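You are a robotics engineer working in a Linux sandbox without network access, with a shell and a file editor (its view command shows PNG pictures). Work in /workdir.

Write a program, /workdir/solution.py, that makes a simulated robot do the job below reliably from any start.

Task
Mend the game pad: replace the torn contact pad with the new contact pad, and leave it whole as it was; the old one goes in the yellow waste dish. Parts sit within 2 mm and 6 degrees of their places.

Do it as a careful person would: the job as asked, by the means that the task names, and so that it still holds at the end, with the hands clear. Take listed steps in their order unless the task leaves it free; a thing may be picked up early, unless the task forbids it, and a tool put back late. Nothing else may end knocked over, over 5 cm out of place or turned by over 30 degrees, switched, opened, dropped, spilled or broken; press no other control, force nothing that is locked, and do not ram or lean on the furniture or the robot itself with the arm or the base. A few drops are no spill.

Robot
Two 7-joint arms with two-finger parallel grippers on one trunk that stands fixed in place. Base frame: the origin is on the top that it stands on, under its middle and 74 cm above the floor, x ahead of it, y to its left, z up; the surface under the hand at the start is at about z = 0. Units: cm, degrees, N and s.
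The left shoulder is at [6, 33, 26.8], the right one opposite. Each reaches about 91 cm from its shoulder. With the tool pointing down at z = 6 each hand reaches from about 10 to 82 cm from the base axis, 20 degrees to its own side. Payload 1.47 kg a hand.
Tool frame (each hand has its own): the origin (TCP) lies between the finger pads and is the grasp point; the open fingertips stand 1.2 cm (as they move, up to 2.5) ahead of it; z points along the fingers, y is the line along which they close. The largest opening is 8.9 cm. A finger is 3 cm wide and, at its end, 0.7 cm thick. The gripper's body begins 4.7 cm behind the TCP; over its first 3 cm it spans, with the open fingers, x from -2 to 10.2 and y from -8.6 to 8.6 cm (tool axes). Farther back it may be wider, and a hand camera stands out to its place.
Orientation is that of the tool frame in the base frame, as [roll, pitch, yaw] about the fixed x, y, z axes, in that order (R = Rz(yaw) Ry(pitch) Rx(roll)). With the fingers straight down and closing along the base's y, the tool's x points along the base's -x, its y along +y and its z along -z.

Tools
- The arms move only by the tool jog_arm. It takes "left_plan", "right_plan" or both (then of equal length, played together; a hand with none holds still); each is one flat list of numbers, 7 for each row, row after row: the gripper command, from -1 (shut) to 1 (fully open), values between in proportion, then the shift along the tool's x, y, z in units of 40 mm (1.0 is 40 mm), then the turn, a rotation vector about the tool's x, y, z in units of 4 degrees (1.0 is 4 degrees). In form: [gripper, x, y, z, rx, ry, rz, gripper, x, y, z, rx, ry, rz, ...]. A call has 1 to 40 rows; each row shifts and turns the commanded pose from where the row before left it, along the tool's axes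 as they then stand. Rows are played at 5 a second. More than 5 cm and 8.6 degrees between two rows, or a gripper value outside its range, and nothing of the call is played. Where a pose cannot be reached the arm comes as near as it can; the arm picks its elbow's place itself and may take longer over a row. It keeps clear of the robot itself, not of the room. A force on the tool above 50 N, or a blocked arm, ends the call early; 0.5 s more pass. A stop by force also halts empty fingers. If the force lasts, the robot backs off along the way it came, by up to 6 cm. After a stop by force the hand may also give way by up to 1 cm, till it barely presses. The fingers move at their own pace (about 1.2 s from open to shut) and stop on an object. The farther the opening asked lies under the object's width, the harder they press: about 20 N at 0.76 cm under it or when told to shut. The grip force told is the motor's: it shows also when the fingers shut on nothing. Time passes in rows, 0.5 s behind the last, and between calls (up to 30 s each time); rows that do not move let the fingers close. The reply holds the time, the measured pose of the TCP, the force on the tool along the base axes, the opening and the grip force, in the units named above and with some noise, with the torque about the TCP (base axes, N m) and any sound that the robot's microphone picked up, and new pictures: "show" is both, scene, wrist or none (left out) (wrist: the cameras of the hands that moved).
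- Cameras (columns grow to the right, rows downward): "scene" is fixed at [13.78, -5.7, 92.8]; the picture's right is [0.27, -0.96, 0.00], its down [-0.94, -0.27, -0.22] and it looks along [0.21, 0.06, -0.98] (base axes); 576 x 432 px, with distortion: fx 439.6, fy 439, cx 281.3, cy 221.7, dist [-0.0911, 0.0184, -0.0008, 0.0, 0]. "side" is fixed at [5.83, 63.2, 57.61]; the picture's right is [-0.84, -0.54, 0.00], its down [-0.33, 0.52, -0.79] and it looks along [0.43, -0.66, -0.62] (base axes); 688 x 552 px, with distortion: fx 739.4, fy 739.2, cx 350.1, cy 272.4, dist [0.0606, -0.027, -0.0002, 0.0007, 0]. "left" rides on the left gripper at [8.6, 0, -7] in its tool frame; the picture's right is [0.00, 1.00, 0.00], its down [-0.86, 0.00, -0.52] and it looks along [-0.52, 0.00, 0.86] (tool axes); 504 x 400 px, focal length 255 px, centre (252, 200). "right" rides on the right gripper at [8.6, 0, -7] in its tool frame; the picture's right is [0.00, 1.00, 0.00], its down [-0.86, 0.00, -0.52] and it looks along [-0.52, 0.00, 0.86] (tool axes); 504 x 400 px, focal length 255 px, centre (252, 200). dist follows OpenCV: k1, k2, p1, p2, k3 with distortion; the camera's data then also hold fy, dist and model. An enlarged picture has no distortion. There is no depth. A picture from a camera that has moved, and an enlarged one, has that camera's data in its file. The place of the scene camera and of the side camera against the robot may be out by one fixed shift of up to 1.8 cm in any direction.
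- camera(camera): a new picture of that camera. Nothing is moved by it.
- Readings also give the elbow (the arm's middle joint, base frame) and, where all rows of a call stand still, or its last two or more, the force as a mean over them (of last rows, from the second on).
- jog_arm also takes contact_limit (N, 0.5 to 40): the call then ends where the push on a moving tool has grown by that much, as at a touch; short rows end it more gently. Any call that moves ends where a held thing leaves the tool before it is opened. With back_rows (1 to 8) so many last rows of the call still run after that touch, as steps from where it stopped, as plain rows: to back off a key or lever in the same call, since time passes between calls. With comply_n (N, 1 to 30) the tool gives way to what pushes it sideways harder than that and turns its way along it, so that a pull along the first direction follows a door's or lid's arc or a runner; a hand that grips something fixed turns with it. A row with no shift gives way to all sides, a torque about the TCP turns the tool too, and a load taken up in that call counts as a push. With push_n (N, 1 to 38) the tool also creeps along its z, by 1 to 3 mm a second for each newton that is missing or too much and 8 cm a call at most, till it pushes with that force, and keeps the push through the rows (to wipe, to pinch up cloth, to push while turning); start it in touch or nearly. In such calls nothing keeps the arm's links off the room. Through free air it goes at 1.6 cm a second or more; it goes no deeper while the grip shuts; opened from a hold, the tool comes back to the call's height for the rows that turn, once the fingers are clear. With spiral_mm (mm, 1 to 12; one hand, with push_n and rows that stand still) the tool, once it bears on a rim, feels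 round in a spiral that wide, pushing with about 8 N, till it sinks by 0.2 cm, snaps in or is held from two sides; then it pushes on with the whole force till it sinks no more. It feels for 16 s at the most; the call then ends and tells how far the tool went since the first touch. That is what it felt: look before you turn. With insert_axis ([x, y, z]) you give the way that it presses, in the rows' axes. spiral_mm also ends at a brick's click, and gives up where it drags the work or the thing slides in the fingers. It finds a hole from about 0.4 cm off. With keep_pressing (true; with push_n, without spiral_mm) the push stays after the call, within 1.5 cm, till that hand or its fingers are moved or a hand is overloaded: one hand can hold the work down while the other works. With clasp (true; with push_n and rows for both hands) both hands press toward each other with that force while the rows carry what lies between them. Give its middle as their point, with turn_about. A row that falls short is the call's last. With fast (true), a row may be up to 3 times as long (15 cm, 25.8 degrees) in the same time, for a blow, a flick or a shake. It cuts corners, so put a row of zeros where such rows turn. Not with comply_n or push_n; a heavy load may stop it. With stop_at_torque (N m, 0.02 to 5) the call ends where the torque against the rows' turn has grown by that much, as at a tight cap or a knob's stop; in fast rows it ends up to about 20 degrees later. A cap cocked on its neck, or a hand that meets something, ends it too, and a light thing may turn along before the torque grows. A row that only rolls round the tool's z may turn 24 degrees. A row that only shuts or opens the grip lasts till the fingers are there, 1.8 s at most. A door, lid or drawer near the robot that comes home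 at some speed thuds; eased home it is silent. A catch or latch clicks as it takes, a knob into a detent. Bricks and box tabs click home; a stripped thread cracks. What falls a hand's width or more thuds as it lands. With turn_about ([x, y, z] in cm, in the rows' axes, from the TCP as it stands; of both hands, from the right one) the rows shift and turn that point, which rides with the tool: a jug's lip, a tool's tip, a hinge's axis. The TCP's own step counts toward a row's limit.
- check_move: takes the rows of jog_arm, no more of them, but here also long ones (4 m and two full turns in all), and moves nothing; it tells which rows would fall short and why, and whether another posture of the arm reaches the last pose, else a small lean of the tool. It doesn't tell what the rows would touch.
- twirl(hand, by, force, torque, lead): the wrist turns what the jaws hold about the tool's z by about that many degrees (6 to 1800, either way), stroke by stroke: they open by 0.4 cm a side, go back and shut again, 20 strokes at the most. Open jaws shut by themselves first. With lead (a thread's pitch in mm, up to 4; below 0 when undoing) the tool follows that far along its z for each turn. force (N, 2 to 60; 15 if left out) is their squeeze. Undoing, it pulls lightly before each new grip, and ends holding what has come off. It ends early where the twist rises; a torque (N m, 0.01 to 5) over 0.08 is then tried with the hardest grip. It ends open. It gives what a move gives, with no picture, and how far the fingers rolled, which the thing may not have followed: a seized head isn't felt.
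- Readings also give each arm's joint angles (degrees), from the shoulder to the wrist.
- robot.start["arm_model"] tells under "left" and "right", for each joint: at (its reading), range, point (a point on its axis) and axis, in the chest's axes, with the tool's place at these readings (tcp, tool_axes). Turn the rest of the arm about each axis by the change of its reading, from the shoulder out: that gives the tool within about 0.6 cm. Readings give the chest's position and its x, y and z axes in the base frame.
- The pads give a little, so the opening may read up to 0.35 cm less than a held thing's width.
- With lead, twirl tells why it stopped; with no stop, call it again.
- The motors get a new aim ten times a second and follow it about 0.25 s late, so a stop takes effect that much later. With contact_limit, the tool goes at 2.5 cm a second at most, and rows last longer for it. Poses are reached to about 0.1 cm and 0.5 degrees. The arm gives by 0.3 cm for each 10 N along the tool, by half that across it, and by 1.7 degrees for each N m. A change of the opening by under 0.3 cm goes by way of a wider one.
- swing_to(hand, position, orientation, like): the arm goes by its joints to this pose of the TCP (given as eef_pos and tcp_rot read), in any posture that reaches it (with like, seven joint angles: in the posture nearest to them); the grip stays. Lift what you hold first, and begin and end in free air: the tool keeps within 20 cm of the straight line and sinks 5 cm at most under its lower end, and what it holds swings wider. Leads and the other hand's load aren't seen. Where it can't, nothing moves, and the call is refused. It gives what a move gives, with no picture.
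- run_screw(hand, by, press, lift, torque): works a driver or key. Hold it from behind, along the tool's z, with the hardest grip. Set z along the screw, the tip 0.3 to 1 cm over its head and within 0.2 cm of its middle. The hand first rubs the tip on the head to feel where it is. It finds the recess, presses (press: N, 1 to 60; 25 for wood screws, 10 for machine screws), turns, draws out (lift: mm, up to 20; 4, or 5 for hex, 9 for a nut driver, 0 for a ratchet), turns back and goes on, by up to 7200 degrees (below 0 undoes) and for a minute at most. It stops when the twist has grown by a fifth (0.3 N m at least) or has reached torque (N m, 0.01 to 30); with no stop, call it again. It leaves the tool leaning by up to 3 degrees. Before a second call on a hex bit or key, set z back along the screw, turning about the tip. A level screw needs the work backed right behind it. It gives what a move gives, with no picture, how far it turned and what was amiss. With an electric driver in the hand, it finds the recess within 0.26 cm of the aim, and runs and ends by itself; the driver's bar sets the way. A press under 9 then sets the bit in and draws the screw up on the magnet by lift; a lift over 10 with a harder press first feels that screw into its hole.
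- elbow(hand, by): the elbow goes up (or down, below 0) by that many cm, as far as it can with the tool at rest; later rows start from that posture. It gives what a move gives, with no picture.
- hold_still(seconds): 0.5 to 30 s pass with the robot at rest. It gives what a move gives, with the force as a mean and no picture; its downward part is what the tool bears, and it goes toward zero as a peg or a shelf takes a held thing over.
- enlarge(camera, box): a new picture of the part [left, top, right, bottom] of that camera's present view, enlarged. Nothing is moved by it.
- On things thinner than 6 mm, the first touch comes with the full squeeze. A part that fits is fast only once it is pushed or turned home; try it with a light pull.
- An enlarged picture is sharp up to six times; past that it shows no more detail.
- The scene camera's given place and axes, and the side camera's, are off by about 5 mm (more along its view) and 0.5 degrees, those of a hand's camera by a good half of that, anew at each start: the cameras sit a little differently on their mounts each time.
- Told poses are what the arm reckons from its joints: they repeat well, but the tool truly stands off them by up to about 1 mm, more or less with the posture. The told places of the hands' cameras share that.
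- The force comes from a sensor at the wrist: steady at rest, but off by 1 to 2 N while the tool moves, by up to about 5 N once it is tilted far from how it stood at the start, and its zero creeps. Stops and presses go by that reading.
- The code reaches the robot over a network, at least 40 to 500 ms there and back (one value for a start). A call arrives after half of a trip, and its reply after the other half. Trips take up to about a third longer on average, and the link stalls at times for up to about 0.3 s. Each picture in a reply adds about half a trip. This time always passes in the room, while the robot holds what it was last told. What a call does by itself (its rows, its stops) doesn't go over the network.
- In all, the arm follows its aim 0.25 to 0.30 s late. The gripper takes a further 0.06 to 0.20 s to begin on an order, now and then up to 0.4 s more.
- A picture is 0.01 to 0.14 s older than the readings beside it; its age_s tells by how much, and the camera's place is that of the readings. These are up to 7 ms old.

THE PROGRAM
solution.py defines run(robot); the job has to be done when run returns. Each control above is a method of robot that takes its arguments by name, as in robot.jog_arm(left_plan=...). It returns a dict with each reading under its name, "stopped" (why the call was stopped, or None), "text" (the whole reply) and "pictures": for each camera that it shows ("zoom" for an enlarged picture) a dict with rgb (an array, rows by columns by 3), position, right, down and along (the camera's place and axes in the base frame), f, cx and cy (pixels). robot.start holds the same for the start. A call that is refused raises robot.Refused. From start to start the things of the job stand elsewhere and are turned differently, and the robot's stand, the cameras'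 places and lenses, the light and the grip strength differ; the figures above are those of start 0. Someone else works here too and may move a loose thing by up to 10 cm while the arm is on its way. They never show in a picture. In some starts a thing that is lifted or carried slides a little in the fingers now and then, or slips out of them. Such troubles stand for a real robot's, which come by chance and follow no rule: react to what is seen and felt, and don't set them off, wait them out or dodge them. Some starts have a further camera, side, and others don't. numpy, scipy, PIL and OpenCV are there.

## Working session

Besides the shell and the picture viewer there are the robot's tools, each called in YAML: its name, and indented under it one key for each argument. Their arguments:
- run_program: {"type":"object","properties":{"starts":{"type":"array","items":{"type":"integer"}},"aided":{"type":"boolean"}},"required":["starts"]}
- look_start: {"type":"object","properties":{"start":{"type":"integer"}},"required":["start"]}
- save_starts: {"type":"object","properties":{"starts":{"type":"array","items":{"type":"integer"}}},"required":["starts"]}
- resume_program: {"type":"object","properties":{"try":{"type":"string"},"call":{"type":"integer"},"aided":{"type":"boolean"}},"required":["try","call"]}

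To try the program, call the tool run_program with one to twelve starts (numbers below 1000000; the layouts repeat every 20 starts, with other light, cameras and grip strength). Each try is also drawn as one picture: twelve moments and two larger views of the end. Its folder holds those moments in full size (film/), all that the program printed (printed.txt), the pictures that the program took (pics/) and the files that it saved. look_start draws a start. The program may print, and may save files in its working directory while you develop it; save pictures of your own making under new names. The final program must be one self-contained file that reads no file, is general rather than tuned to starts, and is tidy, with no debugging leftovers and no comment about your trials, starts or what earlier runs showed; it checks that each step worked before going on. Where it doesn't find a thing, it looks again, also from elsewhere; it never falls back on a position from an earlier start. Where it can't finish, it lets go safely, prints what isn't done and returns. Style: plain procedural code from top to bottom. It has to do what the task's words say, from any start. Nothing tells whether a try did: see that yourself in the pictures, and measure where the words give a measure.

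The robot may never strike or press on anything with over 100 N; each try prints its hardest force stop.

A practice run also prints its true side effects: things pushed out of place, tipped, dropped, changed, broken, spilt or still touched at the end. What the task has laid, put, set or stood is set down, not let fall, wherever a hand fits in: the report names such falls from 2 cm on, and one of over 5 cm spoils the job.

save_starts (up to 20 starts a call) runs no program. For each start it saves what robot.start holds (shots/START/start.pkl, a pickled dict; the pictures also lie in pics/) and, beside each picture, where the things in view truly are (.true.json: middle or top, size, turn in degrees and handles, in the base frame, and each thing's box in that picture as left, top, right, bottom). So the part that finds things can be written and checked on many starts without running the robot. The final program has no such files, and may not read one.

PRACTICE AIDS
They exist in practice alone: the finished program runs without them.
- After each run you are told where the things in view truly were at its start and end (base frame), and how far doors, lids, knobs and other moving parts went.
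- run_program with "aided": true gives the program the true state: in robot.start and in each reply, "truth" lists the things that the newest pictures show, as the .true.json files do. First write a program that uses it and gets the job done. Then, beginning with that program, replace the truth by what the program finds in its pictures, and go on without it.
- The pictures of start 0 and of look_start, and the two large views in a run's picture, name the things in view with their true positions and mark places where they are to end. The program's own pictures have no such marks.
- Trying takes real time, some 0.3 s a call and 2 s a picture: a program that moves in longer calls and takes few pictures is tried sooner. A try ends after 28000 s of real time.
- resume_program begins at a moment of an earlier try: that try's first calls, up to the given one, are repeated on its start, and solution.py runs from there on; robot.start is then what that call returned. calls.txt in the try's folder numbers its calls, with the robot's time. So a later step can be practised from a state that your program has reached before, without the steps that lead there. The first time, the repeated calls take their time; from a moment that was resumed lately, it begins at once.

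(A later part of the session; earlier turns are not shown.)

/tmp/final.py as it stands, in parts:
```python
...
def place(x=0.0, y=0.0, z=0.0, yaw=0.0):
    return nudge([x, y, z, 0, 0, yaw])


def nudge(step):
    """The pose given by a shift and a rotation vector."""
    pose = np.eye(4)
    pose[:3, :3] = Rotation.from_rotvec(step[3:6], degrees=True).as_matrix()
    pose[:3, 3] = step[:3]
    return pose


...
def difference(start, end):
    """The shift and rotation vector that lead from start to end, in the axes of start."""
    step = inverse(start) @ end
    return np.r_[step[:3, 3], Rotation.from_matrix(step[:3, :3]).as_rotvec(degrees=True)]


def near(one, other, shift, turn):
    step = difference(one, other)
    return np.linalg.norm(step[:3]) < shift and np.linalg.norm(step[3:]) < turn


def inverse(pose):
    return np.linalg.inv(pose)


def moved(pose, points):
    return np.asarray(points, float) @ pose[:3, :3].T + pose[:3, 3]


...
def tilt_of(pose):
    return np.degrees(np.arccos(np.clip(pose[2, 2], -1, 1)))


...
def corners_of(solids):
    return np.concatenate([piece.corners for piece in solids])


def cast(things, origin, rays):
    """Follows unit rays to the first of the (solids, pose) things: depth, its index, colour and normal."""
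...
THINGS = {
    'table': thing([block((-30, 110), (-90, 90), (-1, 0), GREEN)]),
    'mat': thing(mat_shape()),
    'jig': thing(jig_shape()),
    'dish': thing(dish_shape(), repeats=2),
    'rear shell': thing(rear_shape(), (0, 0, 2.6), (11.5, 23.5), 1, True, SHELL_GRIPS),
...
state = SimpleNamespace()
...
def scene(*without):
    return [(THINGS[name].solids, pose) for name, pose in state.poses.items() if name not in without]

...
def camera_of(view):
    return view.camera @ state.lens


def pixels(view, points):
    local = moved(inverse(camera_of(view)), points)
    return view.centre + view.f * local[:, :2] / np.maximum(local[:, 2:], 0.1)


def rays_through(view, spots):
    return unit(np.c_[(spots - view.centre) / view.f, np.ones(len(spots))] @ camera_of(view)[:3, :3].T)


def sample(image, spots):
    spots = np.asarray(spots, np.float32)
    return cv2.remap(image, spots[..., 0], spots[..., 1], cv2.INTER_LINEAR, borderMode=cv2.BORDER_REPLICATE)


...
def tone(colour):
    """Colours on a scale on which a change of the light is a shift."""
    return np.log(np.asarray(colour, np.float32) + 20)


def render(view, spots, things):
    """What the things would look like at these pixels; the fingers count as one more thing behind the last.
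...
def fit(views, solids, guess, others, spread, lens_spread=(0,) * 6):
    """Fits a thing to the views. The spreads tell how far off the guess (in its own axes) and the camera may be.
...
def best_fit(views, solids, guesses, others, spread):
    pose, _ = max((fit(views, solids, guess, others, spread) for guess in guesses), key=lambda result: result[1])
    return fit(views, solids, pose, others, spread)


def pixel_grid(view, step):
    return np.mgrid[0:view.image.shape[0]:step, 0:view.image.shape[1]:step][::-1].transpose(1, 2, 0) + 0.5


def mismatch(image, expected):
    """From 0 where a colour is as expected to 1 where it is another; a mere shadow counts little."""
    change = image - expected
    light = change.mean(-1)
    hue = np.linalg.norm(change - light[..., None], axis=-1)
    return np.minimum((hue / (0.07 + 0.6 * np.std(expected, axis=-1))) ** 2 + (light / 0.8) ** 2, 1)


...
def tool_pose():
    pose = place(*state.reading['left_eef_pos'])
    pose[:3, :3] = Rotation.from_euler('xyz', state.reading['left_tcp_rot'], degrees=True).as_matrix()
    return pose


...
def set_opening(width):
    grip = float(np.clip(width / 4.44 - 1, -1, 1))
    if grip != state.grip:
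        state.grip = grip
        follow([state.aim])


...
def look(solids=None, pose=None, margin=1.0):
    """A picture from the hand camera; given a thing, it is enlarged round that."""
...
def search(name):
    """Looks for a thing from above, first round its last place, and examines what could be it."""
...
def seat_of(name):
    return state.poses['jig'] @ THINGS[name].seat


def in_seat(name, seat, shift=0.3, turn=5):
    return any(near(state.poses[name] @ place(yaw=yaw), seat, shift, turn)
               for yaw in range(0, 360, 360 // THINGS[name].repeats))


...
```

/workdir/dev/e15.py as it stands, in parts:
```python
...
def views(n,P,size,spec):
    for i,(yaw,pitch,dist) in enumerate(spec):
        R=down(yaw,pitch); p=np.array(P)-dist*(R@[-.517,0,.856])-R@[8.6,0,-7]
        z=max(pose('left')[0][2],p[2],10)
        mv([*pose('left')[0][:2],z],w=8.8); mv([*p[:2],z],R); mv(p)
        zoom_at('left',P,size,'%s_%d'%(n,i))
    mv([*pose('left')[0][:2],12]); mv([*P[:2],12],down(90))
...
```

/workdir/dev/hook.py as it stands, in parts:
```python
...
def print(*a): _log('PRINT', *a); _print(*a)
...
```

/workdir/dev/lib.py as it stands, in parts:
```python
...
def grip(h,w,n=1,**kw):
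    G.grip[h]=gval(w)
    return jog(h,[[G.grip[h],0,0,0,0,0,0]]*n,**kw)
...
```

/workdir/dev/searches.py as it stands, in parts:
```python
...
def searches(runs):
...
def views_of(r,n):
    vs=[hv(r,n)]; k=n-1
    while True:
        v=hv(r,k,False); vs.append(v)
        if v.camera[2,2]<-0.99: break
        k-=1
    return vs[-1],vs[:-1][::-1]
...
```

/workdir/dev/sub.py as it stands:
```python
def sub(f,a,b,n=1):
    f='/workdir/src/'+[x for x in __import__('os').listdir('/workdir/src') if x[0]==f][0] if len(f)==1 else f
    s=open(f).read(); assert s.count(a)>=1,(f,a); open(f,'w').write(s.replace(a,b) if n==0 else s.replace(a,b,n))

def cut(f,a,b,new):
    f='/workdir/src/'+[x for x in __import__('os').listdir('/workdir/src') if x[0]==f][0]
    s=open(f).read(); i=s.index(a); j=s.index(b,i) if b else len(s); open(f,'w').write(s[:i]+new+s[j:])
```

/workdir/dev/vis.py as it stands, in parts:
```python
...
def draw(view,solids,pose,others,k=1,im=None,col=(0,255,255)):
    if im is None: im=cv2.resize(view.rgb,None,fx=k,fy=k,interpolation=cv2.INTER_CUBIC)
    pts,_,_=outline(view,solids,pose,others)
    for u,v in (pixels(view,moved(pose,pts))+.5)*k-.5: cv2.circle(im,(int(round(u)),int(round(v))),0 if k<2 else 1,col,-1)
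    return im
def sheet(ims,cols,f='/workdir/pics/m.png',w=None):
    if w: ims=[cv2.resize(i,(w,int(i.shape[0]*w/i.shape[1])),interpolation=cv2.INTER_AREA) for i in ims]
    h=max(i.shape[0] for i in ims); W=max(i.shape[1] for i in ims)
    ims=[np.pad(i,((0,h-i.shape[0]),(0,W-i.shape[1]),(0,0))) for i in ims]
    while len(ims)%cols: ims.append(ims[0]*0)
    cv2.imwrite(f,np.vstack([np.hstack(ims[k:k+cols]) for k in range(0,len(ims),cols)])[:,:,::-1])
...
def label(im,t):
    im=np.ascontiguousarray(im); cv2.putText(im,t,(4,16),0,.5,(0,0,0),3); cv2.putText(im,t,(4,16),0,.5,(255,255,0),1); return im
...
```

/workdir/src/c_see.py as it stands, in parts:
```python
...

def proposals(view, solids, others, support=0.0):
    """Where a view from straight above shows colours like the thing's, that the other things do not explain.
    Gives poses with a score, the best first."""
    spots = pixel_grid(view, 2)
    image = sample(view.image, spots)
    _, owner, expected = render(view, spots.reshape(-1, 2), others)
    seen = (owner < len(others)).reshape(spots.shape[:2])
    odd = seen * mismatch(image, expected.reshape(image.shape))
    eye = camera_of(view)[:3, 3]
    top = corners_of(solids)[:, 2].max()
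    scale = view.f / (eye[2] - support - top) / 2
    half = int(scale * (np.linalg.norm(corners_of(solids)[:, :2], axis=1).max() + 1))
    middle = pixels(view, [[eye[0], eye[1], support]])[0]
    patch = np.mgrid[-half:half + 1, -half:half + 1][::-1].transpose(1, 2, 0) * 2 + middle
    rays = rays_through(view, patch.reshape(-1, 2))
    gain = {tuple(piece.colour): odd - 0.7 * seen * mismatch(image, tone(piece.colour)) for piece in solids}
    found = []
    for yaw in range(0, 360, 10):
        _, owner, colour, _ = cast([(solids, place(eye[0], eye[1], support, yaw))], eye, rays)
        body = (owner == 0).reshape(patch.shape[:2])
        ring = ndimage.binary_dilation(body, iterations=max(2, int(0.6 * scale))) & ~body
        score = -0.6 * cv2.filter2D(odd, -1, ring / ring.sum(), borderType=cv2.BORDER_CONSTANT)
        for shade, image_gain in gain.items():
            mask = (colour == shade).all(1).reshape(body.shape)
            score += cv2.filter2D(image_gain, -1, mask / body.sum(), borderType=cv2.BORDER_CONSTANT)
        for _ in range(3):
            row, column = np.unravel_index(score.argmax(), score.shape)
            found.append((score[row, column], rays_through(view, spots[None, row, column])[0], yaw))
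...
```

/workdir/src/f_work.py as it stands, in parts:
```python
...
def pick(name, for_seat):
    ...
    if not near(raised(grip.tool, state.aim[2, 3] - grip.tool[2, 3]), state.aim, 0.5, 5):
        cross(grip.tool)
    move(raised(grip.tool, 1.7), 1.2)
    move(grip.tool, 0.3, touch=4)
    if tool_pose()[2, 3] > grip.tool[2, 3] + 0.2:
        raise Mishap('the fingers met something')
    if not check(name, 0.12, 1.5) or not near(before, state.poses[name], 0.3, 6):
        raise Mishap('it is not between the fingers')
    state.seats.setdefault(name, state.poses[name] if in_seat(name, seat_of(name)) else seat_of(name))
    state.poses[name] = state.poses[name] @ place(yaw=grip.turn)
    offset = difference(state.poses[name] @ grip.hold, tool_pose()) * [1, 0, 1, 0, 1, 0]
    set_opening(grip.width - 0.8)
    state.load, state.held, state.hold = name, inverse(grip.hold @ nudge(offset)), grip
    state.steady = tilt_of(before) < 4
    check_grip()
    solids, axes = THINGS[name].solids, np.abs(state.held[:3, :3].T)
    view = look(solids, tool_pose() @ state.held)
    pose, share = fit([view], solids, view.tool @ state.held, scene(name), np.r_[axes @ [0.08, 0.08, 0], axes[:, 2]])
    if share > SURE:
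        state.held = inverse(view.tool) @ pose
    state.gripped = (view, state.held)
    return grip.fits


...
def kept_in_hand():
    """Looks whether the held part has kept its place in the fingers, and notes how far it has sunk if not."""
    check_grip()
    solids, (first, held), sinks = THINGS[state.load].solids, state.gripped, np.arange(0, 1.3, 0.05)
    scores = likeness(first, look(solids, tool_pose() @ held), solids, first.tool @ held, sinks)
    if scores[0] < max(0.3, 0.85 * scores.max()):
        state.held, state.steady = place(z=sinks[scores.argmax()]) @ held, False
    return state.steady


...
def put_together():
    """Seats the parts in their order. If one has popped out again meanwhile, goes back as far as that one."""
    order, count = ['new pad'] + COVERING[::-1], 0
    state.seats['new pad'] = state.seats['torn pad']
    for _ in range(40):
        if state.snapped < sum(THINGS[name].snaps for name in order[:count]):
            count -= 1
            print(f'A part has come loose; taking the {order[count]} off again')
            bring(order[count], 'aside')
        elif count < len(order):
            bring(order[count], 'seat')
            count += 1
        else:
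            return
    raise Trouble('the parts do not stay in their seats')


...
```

View /workdir/pics/m.png

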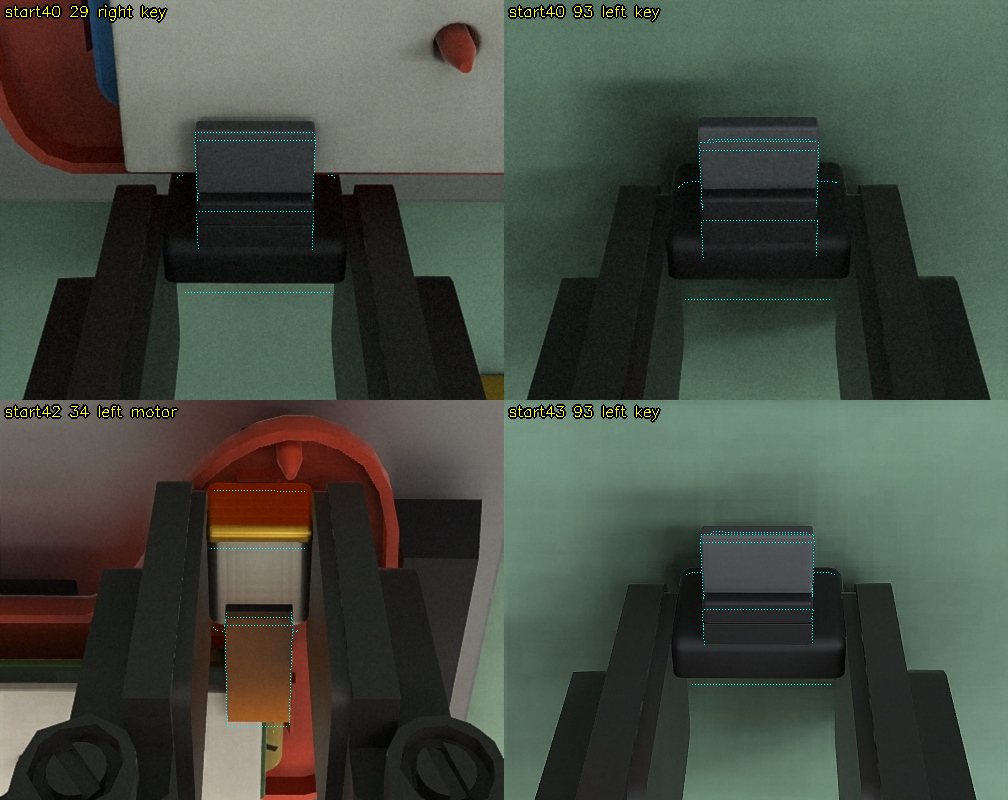

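```bash
cd /workdir; cat > /tmp/h.py <<'E'
import sys,glob,re,numpy as np,collections
P=lambda t:np.array(re.search(r'\((\S+) (\S+) (\S+) y(\S+) t(\S+)\)',t).groups(),float)
R=[]
for d in sorted(glob.glob('/workdir/runs/030*')+glob.glob('/workdir/runs/026*')):
    L=[l.strip() for l in open(d+'/log.txt')]; S={}
    for i,s in enumerate(L):
        if s.startswith('bring'): cur=re.sub(r' (aside|seat|dish) t=.*','',s[6:])
        if s.startswith('-> ') and ' o=' in s and L[i-2][:3]=='fit': S.setdefault(cur,P(L[i-2]))
        if ' closed ' in s: S['jig']=P(s)
    if 'torn pad' in S:
        f=S['frame']; j=S['jig']; y=np.radians(j[3])
        R.append(np.r_[(S['board']-f)[[0,1,3]],(S['torn pad']-f)[[0,1,3]]-[-4.4*np.sin(y),4.4,0],(f-j)[[0,1,3]]]); print(d[-11:],R[-1].round(2))
R=np.array(R); print(np.median(R,0).round(3),R.std(0).round(3))
E
python /tmp/h.py
```

```text
Traceback (most recent call last):
  File "/tmp/h.py", line 9, in <module>
    if ' closed ' in s: S['jig']=P(s)
                                 ~^^^
  File "/tmp/h.py", line 2, in <lambda>
    P=lambda t:np.array(re.search(r'\((\S+) (\S+) (\S+) y(\S+) t(\S+)\)',t).groups(),float)
                        ^^^^^^^^^^^^^^^^^^^^^^^^^^^^^^^^^^^^^^^^^^^^^^^^^^^^^^^^^^
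AttributeError: 'NoneType' object has no attribute 'groups'
```

```bash
cd /workdir; sed -i "s/if ' closed ' in s/if ' closed share' in s/" /tmp/h.py; python /tmp/h.py
```

```text
026_start12 [-0.1   0.09  0.3  -0.02  0.07  0.1  -0.01 -0.01 -0.1 ]
026_start20 [-0.02  0.05  0.2   0.01  0.06  0.1   0.    0.    0.  ]
026_start22 [-0.01  0.08  0.2   0.03  0.1   0.1  -0.01 -0.05  0.  ]
026_start26 [-0.06  0.05  0.3  -0.02  0.09  0.1   0.01  0.01  0.  ]
026_start28 [-0.11  0.06  0.7  -0.02  0.08 -0.1   0.04 -0.03 -0.1 ]
026_start31 [-0.01  0.03  0.    0.06  0.11  0.1  -0.05 -0.04 -0.1 ]
/026_start6 [-0.05  0.03  0.5  -0.05  0.04  0.2  -0.08 -0.05 -0.1 ]
030_start40 [-0.09  0.04  0.1  -0.    0.06  0.1   0.01 -0.03  0.  ]
030_start41 [-0.04  0.07  0.5   0.02  0.08  0.1  -0.01 -0.04 -0.1 ]
030_start42 [-0.07  0.06  0.4  -0.01  0.08  0.1  -0.01 -0.02 -0.1 ]
030_start43 [-0.07  0.06  0.4   0.03  0.11  0.1  -0.02 -0.04  0.  ]
030_start44 [-0.12  0.03  0.4  -0.01  0.08  0.1   0.01 -0.06 -0.1 ]
030_start45 [ 13.75   5.12   2.    13.81   5.06   1.8  -13.85  -5.05  -2.  ]
030_start46 [ 13.34   0.16  -0.4   13.41   0.16  -0.1  -13.47  -0.15   0.2 ]
030_start47 [-0.1   0.02  0.4   0.01  0.07 -0.1  -0.02  0.02 -0.1 ]
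030_start48 [-0.08  0.04  0.8   0.03  0.07  0.3  -0.1  -0.02 -0.1 ]
030_start49 [-0.07  0.06  0.6   0.03  0.08  0.4  -0.01 -0.01 -0.1 ]
030_start50 [-0.03  0.02  0.5   0.04  0.06  0.    0.    0.02 -0.1 ]
030_start51 [-0.05  0.03  0.2  -0.02  0.06  0.4  -0.01 -0.01 -0.1 ]
[-0.06   0.05   0.4    0.008  0.08   0.1   -0.01  -0.03  -0.1  ] [4.177 1.132 0.453 4.175 1.112 0.401 4.188 1.122 0.44 ]
```

```bash
cd /workdir; cat > dev/drops.py <<'E'
import sys,glob,re,numpy as np
P=lambda t:np.array(re.search(r'\((\S+) (\S+) (\S+) y(\S+) t(\S+)\)',t).groups(),float)
for d in sorted(sum([glob.glob('/workdir/runs/%s*'%a) for a in sys.argv[1:]],[])):
    try: L=[l.strip() for l in open(d+'/log.txt')]
    except Exception: continue
    for i,s in enumerate(L):
        try:
            if ' closed share' in s: O=P(s)*[1,1,0,0,0]
            if s.startswith('bring'): cur=re.sub(r' t=.*','',s[6:]); stage=''
            if s.startswith('-> ') and ' o=' in s: src=P(s)
            if s.startswith('carry'): goal=P(s); stage='carry'; t0=s.split('t=')[1].split()[0]
            if s.startswith('insert'): stage='insert'
            if s.startswith('kept'): stage='kept'
            if s.startswith('PRINT') and ('slipped out' in s or 'do not hold' in s or 'injected' in s):
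                k=i+1
                while not L[k].startswith(('pick','bring','PRINT','END')): k+=1
                f=[l for l in L[i:k] if l.startswith('fit')]
                print(d[14:],cur,stage,s[-28:-14],'from',(src-O)[:2].round(),'to',(goal-O)[:2].round(),'landed',(P(f[-1])-O).round(1),re.search(r'share (\S+)',f[-1])[1])
        except Exception as e: pass
E
python dev/drops.py 021 022 023 026 030
```

```text
021_start0 left motor aside carry of the fingers from [-4.  5.] to [12. 10.] landed [12.6 10.  -0.   0.4  4.3] 0.74
022_start22 rear shell aside carry do not hold it from [ 0. -0.] to [12. 41.] landed [11.7 40.6  0.4 -0.   0.1] 0.71
022_start22 left motor aside carry of the fingers from [-4.  5.] to [12. 10.] landed [11.5  9.8  1.   3.   0.4] 0.53
022_start22 left motor aside carry do not hold it from [-4.  5.] to [12. 10.] landed [11.4  9.8  1.   3.2  0.4] 0.51
022_start22 left motor aside carry do not hold it from [-4.  5.] to [12. 10.] landed [11.4  9.8  1.   3.2  0.4] 0.53
022_start22 left motor aside carry do not hold it from [-4.  5.] to [12. 10.] landed [11.4  9.8  1.   4.5  0.4] 0.62
022_start22 left motor aside carry do not hold it from [-4.  5.] to [12. 10.] landed [11.4  9.8  1.   3.4  0.4] 0.52
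022_start22 left motor aside carry do not hold it from [-4.  5.] to [12. 10.] landed [11.5  9.9  1.   4.5  0.4] 0.62
022_start22 left motor aside carry do not hold it from [-4.  5.] to [12. 10.] landed [11.5  9.8  1.   4.5  0.5] 0.61
022_start22 left motor aside carry do not hold it from [-4.  5.] to [12. 10.] landed [11.5  9.8  1.   4.5  0.5] 0.63
022_start22 left motor aside carry do not hold it from [-4.  5.] to [12. 10.] landed [11.5  9.8  1.   4.2  0.5] 0.60
023_start22 cell aside kept of the fingers from [ 0. -0.] to [11. -0.] landed [11.  0.  0. -0.  0.] 0.89
023_start22 board seat carry of the fingers from [ 1. 23.] to [-0. -0.] landed [ 1.3 12.9  0.9  6.7  0. ] 0.55
023_start22 board seat carry of the fingers from [ 1. 23.] to [-0. -0.] landed [ 1.2 12.7  0.9  9.9  0. ] 0.54
023_start22 board seat carry of the fingers from [ 1. 23.] to [-0. -0.] landed [ 1.1 12.5  0.9  9.8  0. ] 0.54
023_start22 board seat carry of the fingers from [ 1. 12.] to [-0. -0.] landed [ 1.000e-01  1.190e+01  3.000e-01 -1.485e+02  6.100e+00] 0.40
023_start22 board seat carry do not hold it from [ 1. 12.] to [-0. -0.] landed [  -0.    11.7    0.3 -147.3    6.2] 0.38
023_start22 board seat carry do not hold it from [ 1. 12.] to [-0. -0.] landed [   0.2   11.7    0.8 -141.6    4.4] 0.56
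023_start22 board seat carry do not hold it from [ 1. 12.] to [-0. -0.] landed [   0.7   12.     0.4 -141.9   13.3] 0.51
023_start22 board seat carry do not hold it from [ 1. 12.] to [-0. -0.] landed [   0.3   11.7    0.4 -141.7   12.6] 0.50
023_start26 board seat carry of the fingers from [ 1. 24.] to [-0.  0.] landed [ 1.3 23.5  1.2 -0.5  0. ] 0.70
023_start28 right motor seat carry of the fingers from [-12. -10.] to [-4. -5.] landed [-12.  -10.    0.    1.5   0. ] 0.81
026_start0 cell aside carry of the fingers from [ 0. -0.] to [11. -0.] landed [8.300e+00 1.000e-01 0.000e+00 1.796e+02 0.000e+00] 0.79
026_start0 board aside carry of the fingers from [-0.  0.] to [ 1. 24.] landed [   0.3   14.6    0.5 -167.5    3.6] 0.27
026_start22 torn pad dish kept of the fingers from [0. 4.] to [ -4. -17.] landed [ -3.5 -16.8   0.8  25.4   0. ] 0.51
026_start28 cell aside carry of the fingers from [ 0. -0.] to [11. -0.] landed [8.400e+00 1.000e-01 0.000e+00 1.798e+02 0.000e+00] 0.79
030_start45 frame aside kept of the fingers from [ 0. -0.] to [-13.  -5.] landed [-13.8  -5.    0.   -1.8   0. ] 0.78
030_start45 board seat kept do not hold it from [ 1. 23.] to [ 1. 24.] landed [ 1.  23.5  1.2 -0.9  0. ] 0.71
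```

```bash
cd /workdir; python - <<'E'
exec(open('dev/sub.py').read())
sub('f', """    offset = difference(state.poses[name] @ grip.hold, tool_pose()) * [1, 0, 1, 0, 1, 0]
    set_opening(grip.width - 0.8)
""", """    set_opening(grip.width - 0.8)
    offset = difference(state.poses[name] @ grip.hold, tool_pose()) * [1, 0, 1, 0, 1, 0]
""")
sub('f', """    solids, axes = THINGS[name].solids, np.abs(state.held[:3, :3].T)
    view = look(solids, tool_pose() @ state.held)
    pose, share = fit([view], solids, view.tool @ state.held, scene(name), np.r_[axes @ [0.08, 0.08, 0], axes[:, 2]])
""", """    solids, across = THINGS[name].solids, np.abs(state.held[1, :2]).round()
    view = look(solids, tool_pose() @ state.held)
    pose, share = fit([view], solids, view.tool @ state.held, scene(name), (*0.08 * across, 0, 0, 0, 1))
""")
sub('f', "max(0.3, 0.85", "max(0.38, 0.85")
sub('f', "state.poses[name] if in_seat(name, seat_of(name)) else", "state.poses[name] if in_seat(name, seat_of(name), 0.2, 3) else")
sub('f', "    state.seats['new pad'] = state.seats['torn pad']\n", "    state.seats['new pad'] = state.seats['torn pad']\n    state.seats['board'] = state.seats['frame'] @ inverse(THINGS['frame'].seat) @ THINGS['board'].seat\n")
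E
cat dev/searches.py; sed -n 60,75p dev/vis.py
```

```text
"""collects (overhead view, close views) of searches for known parts from logs"""
exec(open('/workdir/dev/vis.py').read())
for _f in ('d_move','e_find','f_work'): exec(open('/workdir/src/%s.py'%_f).read())
state.strange=np.zeros(GRID.shape[:2])
def searches(runs):
    out=[]
    for d in sorted(sum([glob.glob('/workdir/runs/%s*'%a) for a in runs],[])):
        r=d.split('/')[-1]
        try: L=open(d+'/log.txt').read().split('\n')
        except FileNotFoundError: continue
        cur=None
        for l in L:
            s=l.strip(); ind=len(l)-len(l.lstrip())
            if cur and ind<=cur[1]: cur=None
            if s.startswith('search') and ind>0 and 'dish' not in s: cur=(re.sub(r' t=.*','',s[7:]),ind); seen=set()
            elif cur and s.startswith('fit'):
                n=int(s[5:8])
                if n not in seen and not seen:
                    seen.add(n); out.append((r,cur[0],n))
    return out
def views_of(r,n):
    vs=[hv(r,n)]; k=n-1
    while True:
        v=hv(r,k,False); vs.append(v)
        if v.camera[2,2]<-0.99: break
        k-=1
    return vs[-1],vs[:-1][::-1]
def truth_of(v,name,near_xy):
    key={'left key':'shoulder key','right key':'shoulder key','left motor':'rumble','right motor':'rumble','torn pad':'torn','new pad':'new contact'}.get(name,name)
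    c=[t for t in v.truth if key in t['name'] and 'centre' in t]
    return min(c,key=lambda t:np.linalg.norm(np.array(t['centre'][:2])-near_xy)) if c else None
def hv(run,n,setstate=True):
    d=glob.glob('/workdir/runs/%s'%run)[0]; p=pickle.load(open('%s/v%03d.pkl'%(d,n),'rb')); r=p['reading']
    rgb=cv2.imread('%s/v%03d.jpg'%(d,n))[:,:,::-1].copy()
    cam=np.eye(4); cam[:3,:3]=Rotation.from_matrix(np.stack([p['right'],p['down'],p['along']],1)).as_matrix(); cam[:3,3]=p['position']
    tool=np.eye(4); tool[:3,:3]=Rotation.from_euler('xyz',r['left_tcp_rot'],degrees=True).as_matrix(); tool[:3,3]=r['left_eef_pos']
    if setstate: state.lens=p['lens']; state.poses=p['poses']; state.tint=p['tint']
    fits=[]
    try:
        f=open('%s/v%03d.fit'%(d,n),'rb')
        while 1: fits.append(pickle.load(f))
    except (EOFError,FileNotFoundError): pass
    return SimpleNamespace(rgb=rgb,image=tone(rgb)-p['tint'],camera=cam,f=p['f'],centre=np.array([p['cx'],p['cy']])-.5,tool=tool,fingers=finger_shape(r['left_opening']),opening=r['left_opening'],name='%s/%d'%(run,n),fits=fits,truth=p['truth'],p=p)
def label(im,t):
    im=np.ascontiguousarray(im); cv2.putText(im,t,(4,16),0,.5,(0,0,0),3); cv2.putText(im,t,(4,16),0,.5,(255,255,0),1); return im
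def dataset(runs,names=None,inhand=False):
    out=[]
```

```bash
cd /workdir; python - <<'E'
exec(open('dev/sub.py').read())
sub('c', '''def proposals(view, solids, others, support=0.0):
    """Where a view from straight above shows colours like the thing's, that the other things do not explain.
    Gives poses with a score, the best first."""
    spots = pixel_grid(view, 2)
    image = sample(view.image, spots)
    _, owner, expected = render(view, spots.reshape(-1, 2), others)
    seen = (owner < len(others)).reshape(spots.shape[:2])
    odd = seen * mismatch(image, expected.reshape(image.shape))
    eye = camera_of(view)[:3, 3]
    top = corners_of(solids)[:, 2].max()
    scale = view.f / (eye[2] - support - top) / 2
    half = int(scale * (np.linalg.norm(corners_of(solids)[:, :2], axis=1).max() + 1))
    middle = pixels(view, [[eye[0], eye[1], support]])[0]
    patch = np.mgrid[-half:half + 1, -half:half + 1][::-1].transpose(1, 2, 0) * 2 + middle
    rays = rays_through(view, patch.reshape(-1, 2))
    gain = {tuple(piece.colour): odd - 0.7 * seen * mismatch(image, tone(piece.colour)) for piece in solids}
    found = []
    for yaw in range(0, 360, 10):
        _, owner, colour, _ = cast([(solids, place(eye[0], eye[1], support, yaw))], eye, rays)
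''', '''def unexplained(view, solids, others):
    """At every second pixel, how far the picture differs from what the other things would show,
    and for each of the thing's colours, how much better that would explain it."""
    spots = pixel_grid(view, 2)
    image = sample(view.image, spots)
    _, owner, expected = render(view, spots.reshape(-1, 2), others)
    seen = (owner < len(others)).reshape(spots.shape[:2])
    odd = seen * mismatch(image, expected.reshape(image.shape))
    return odd, {tuple(piece.colour): odd - 0.7 * seen * mismatch(image, tone(piece.colour)) for piece in solids}


def tumbles(views, solids, guess, others):
    """Poses of any attitude near the guess in which the thing covers most of its colours in the views."""
    random = np.random.default_rng(0)
    middle = place(*corners_of(solids).mean(0))
    gains = [np.max(list(unexplained(view, solids, others)[1].values()), axis=0) - 0.25 for view in views]

    def cover(pose):
        total = 0.0
        for view, gain in zip(views, gains):
            mask = np.zeros(gain.shape, np.uint8)
            for piece in solids:
                spots = pixels(view, moved(pose, piece.corners)) - 0.5
                cv2.fillConvexPoly(mask, cv2.convexHull(np.int32(8 * spots)), 1, shift=4)
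            total += cv2.mean(gain, mask)[0] * cv2.countNonZero(mask) * ((view.camera[2, 3] - guess[2, 3]) / view.f) ** 2
        return total

    attitudes = Rotation.random(200, random).as_rotvec(degrees=True)
    poses = [guess @ middle @ nudge([0, 0, 0, *attitude]) @ inverse(middle) for attitude in attitudes]
    for trials, shift, turn, kept in ((12, 0.4, 10, 60), (30, 0.2, 10, 25), (50, 0.1, 6, 10), (60, 0.05, 3, 10)):
        results = []
        for pose in poses:
            best = (pose, cover(pose))
            for step in random.normal(size=(trials, 6)) * np.repeat([shift, turn], 3):
                trial = best[0] @ middle @ nudge(step) @ inverse(middle)
                best = max(best, (trial, cover(trial)), key=lambda result: result[1])
            results.append(best)
        poses = []
        for pose, _ in sorted(results, key=lambda result: -result[1]):
            if len(poses) < kept and not any(near(pose, other, 1, 15) for other in poses):
                poses.append(pose)
    return poses


def proposals(view, solids, others):
    """Where a view from straight above shows colours like the thing's, that the other things do not explain.
    Gives poses with a score, the best first."""
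    spots = pixel_grid(view, 2)
    odd, gain = unexplained(view, solids, others)
    eye = camera_of(view)[:3, 3]
    top = corners_of(solids)[:, 2].max()
    scale = view.f / (eye[2] - top) / 2
    half = int(scale * (np.linalg.norm(corners_of(solids)[:, :2], axis=1).max() + 1))
    middle = pixels(view, [[eye[0], eye[1], 0]])[0]
    patch = np.mgrid[-half:half + 1, -half:half + 1][::-1].transpose(1, 2, 0) * 2 + middle
    rays = rays_through(view, patch.reshape(-1, 2))
    found = []
    for yaw in range(0, 360, 10):
        _, owner, colour, _ = cast([(solids, place(eye[0], eye[1], 0, yaw))], eye, rays)
''')
E
grep -n "proposals(" src/*.py dev/*.py | cut -c1-100
cat > /tmp/t.py <<'E'
exec(open('/workdir/dev/searches.py').read())
from multiprocessing import Pool
def one(a):
    r,name,n=a
    try: top,vs=views_of(r,n)
    except Exception: return None
    solids=THINGS[name].solids; others=scene(name)
    if not vs: return None
    fits=vs[-1].fits; g=fits[0][1]; views=vs+[top]; spread=(0.6,0.6,0.4,7,7,7)
    gs=[f[1] for f in fits if tilt_of(f[1])<30][:10]
    p0,s0=best_fit(views,solids,gs,others,spread)
    if s0>.8: return None
    t=time.time(); ps=tumbles(views,solids,g,others); t1=time.time()-t
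    res=[fit(views,solids,p,others,(.15,.15,.15,5,5,5)) for p in ps]; k=int(np.argmax([s for _,s in res])); p,s=res[k]
    old=max(f_[0] for f_ in [(0,)]) 
    ims=[label(draw(v,solids,p,others),'%s %s %d'%(r[1:],name,n)) for v in vs[:2]]
    return '%s %s %d up %.2f t%.0f | tumble #%d %.2f t%.0f z%.1f  %s %.0fs'%(r,name,n,s0,tilt_of(p0),k,s,tilt_of(p),p[2,3],[round(s,2) for _,s in res[:5]],t1),ims,s-s0
def searches2(runs):
    out=[]
    for d in sorted(sum([glob.glob('/workdir/runs/%s*'%a) for a in runs],[])):
        r=d.split('/')[-1]; name=None; cnt={}
        for l in open(d+'/log.txt'):
            s=l.strip()
            if s.startswith('search'): name=re.sub(r' t=.*','',s[7:]) if l[0]==' ' else None
            if s.startswith(('pick','bring')): name=None
            if name and s.startswith('fit') and name.split()[-1] in ('key','motor','pad','cell'): cnt[(r,name,int(s[5:8]))]=cnt.get((r,name,int(s[5:8])),0)+1
        out+=[k for k,c in cnt.items() if c>3]
    return out
S=searches2(sys.argv[1:]); print(len(S))
with Pool(6) as P: R=[x for x in P.map(one,S) if x]
for x in R: print(x[0].replace('np.float64',''))
sheet([i for x in sorted(R,key=lambda x:-x[2])[:12] for i in x[1]],6,w=300)
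E
nproc; OMP_NUM_THREADS=1 OPENBLAS_NUM_THREADS=1 python /tmp/t.py 027 028 029
```

```text
src/c_see.py:237:def proposals(view, solids, others):
src/e_find.py:64:    for pose, score in proposals(view, solids, others):
2Traceback (most recent call last):
  File "/tmp/t.py", line 29, in <module>
    S=searches2(sys.argv[1:]); print(len(S))
  File "/tmp/t.py", line 22, in searches2
    for l in open(d+'/log.txt'):
             ~~~~^^^^^^^^^^^^^^
FileNotFoundError: [Errno 2] No such file or directory: '/workdir/runs/028_start1/log.txt'
```

```bash
cd /workdir; sed -i 's/Pool(6)/Pool(2)/' /tmp/t.py; cp /tmp/t.py dev/tumble.py; time OMP_NUM_THREADS=1 OPENBLAS_NUM_THREADS=1 python dev/tumble.py 027 029
```

```text
24
027_start2 torn pad 79 up 0.71 t7 | tumble #5 0.72 t7 z2.5  [(0.69), (0.71), (0.7), (0.7), (0.72)] 5s
027_start3 torn pad 80 up 0.60 t6 | tumble #6 0.64 t175 z2.9  [(0.64), (0.62), (0.6), (0.64), (0.57)] 5s
027_start4 right key 38 up 0.77 t19 | tumble #0 0.76 t19 z2.3  [(0.76), (0.44), (0.34), (0.29), (0.37)] 4s
027_start4 torn pad 86 up 0.64 t0 | tumble #3 0.72 t178 z2.7  [(0.66), (0.72), (0.72), (0.72), (0.65)] 5s
027_start5 left motor 117 up 0.77 t27 | tumble #0 0.77 t27 z2.7  [(0.77), (0.75), (0.34), (0.27), (0.77)] 4s
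027_start7 torn pad 75 up 0.56 t35 | tumble #0 0.61 t145 z1.7  [(0.61), (0.61), (0.61), (0.61), (0.56)] 5s
027_start8 new pad 78 up 0.31 t28 | tumble #1 0.83 t131 z2.4  [(0.83), (0.83), (0.55), (0.83), (0.55)] 5s
027_start8 left motor 110 up 0.34 t11 | tumble #0 0.68 t167 z1.3  [(0.68), (0.36), (0.36), (0.37), (0.33)] 4s
027_start8 left motor 115 up 0.33 t3 | tumble #3 0.73 t167 z1.3  [(0.72), (0.6), (0.44), (0.73), (0.21)] 4s
029_start0 right key 40 up 0.34 t9 | tumble #0 0.70 t40 z2.7  [(0.7), (0.39), (0.36), (0.42), (0.39)] 3s
029_start0 right key 43 up 0.46 t6 | tumble #0 0.70 t39 z2.6  [(0.7), (0.39), (0.37), (0.65), (0.39)] 3s
029_start0 right key 47 up 0.38 t8 | tumble #0 0.67 t39 z2.7  [(0.67), (0.4), (0.47), (0.43), (0.39)] 4s
029_start0 right key 50 up 0.74 t39 | tumble #0 0.72 t41 z2.7  [(0.72), (0.42), (0.42), (0.41), (0.52)] 3s
029_start3 torn pad 82 up 0.63 t6 | tumble #7 0.65 t174 z2.9  [(0.64), (0.64), (0.63), (0.63), (0.65)] 6s
029_start3 torn pad 89 up 0.65 t0 | tumble #3 0.79 t179 z0.9  [(0.65), (0.75), (0.77), (0.79), (0.64)] 5s
real	1m8.074s
user	1m49.294s
sys	0m1.744s
```

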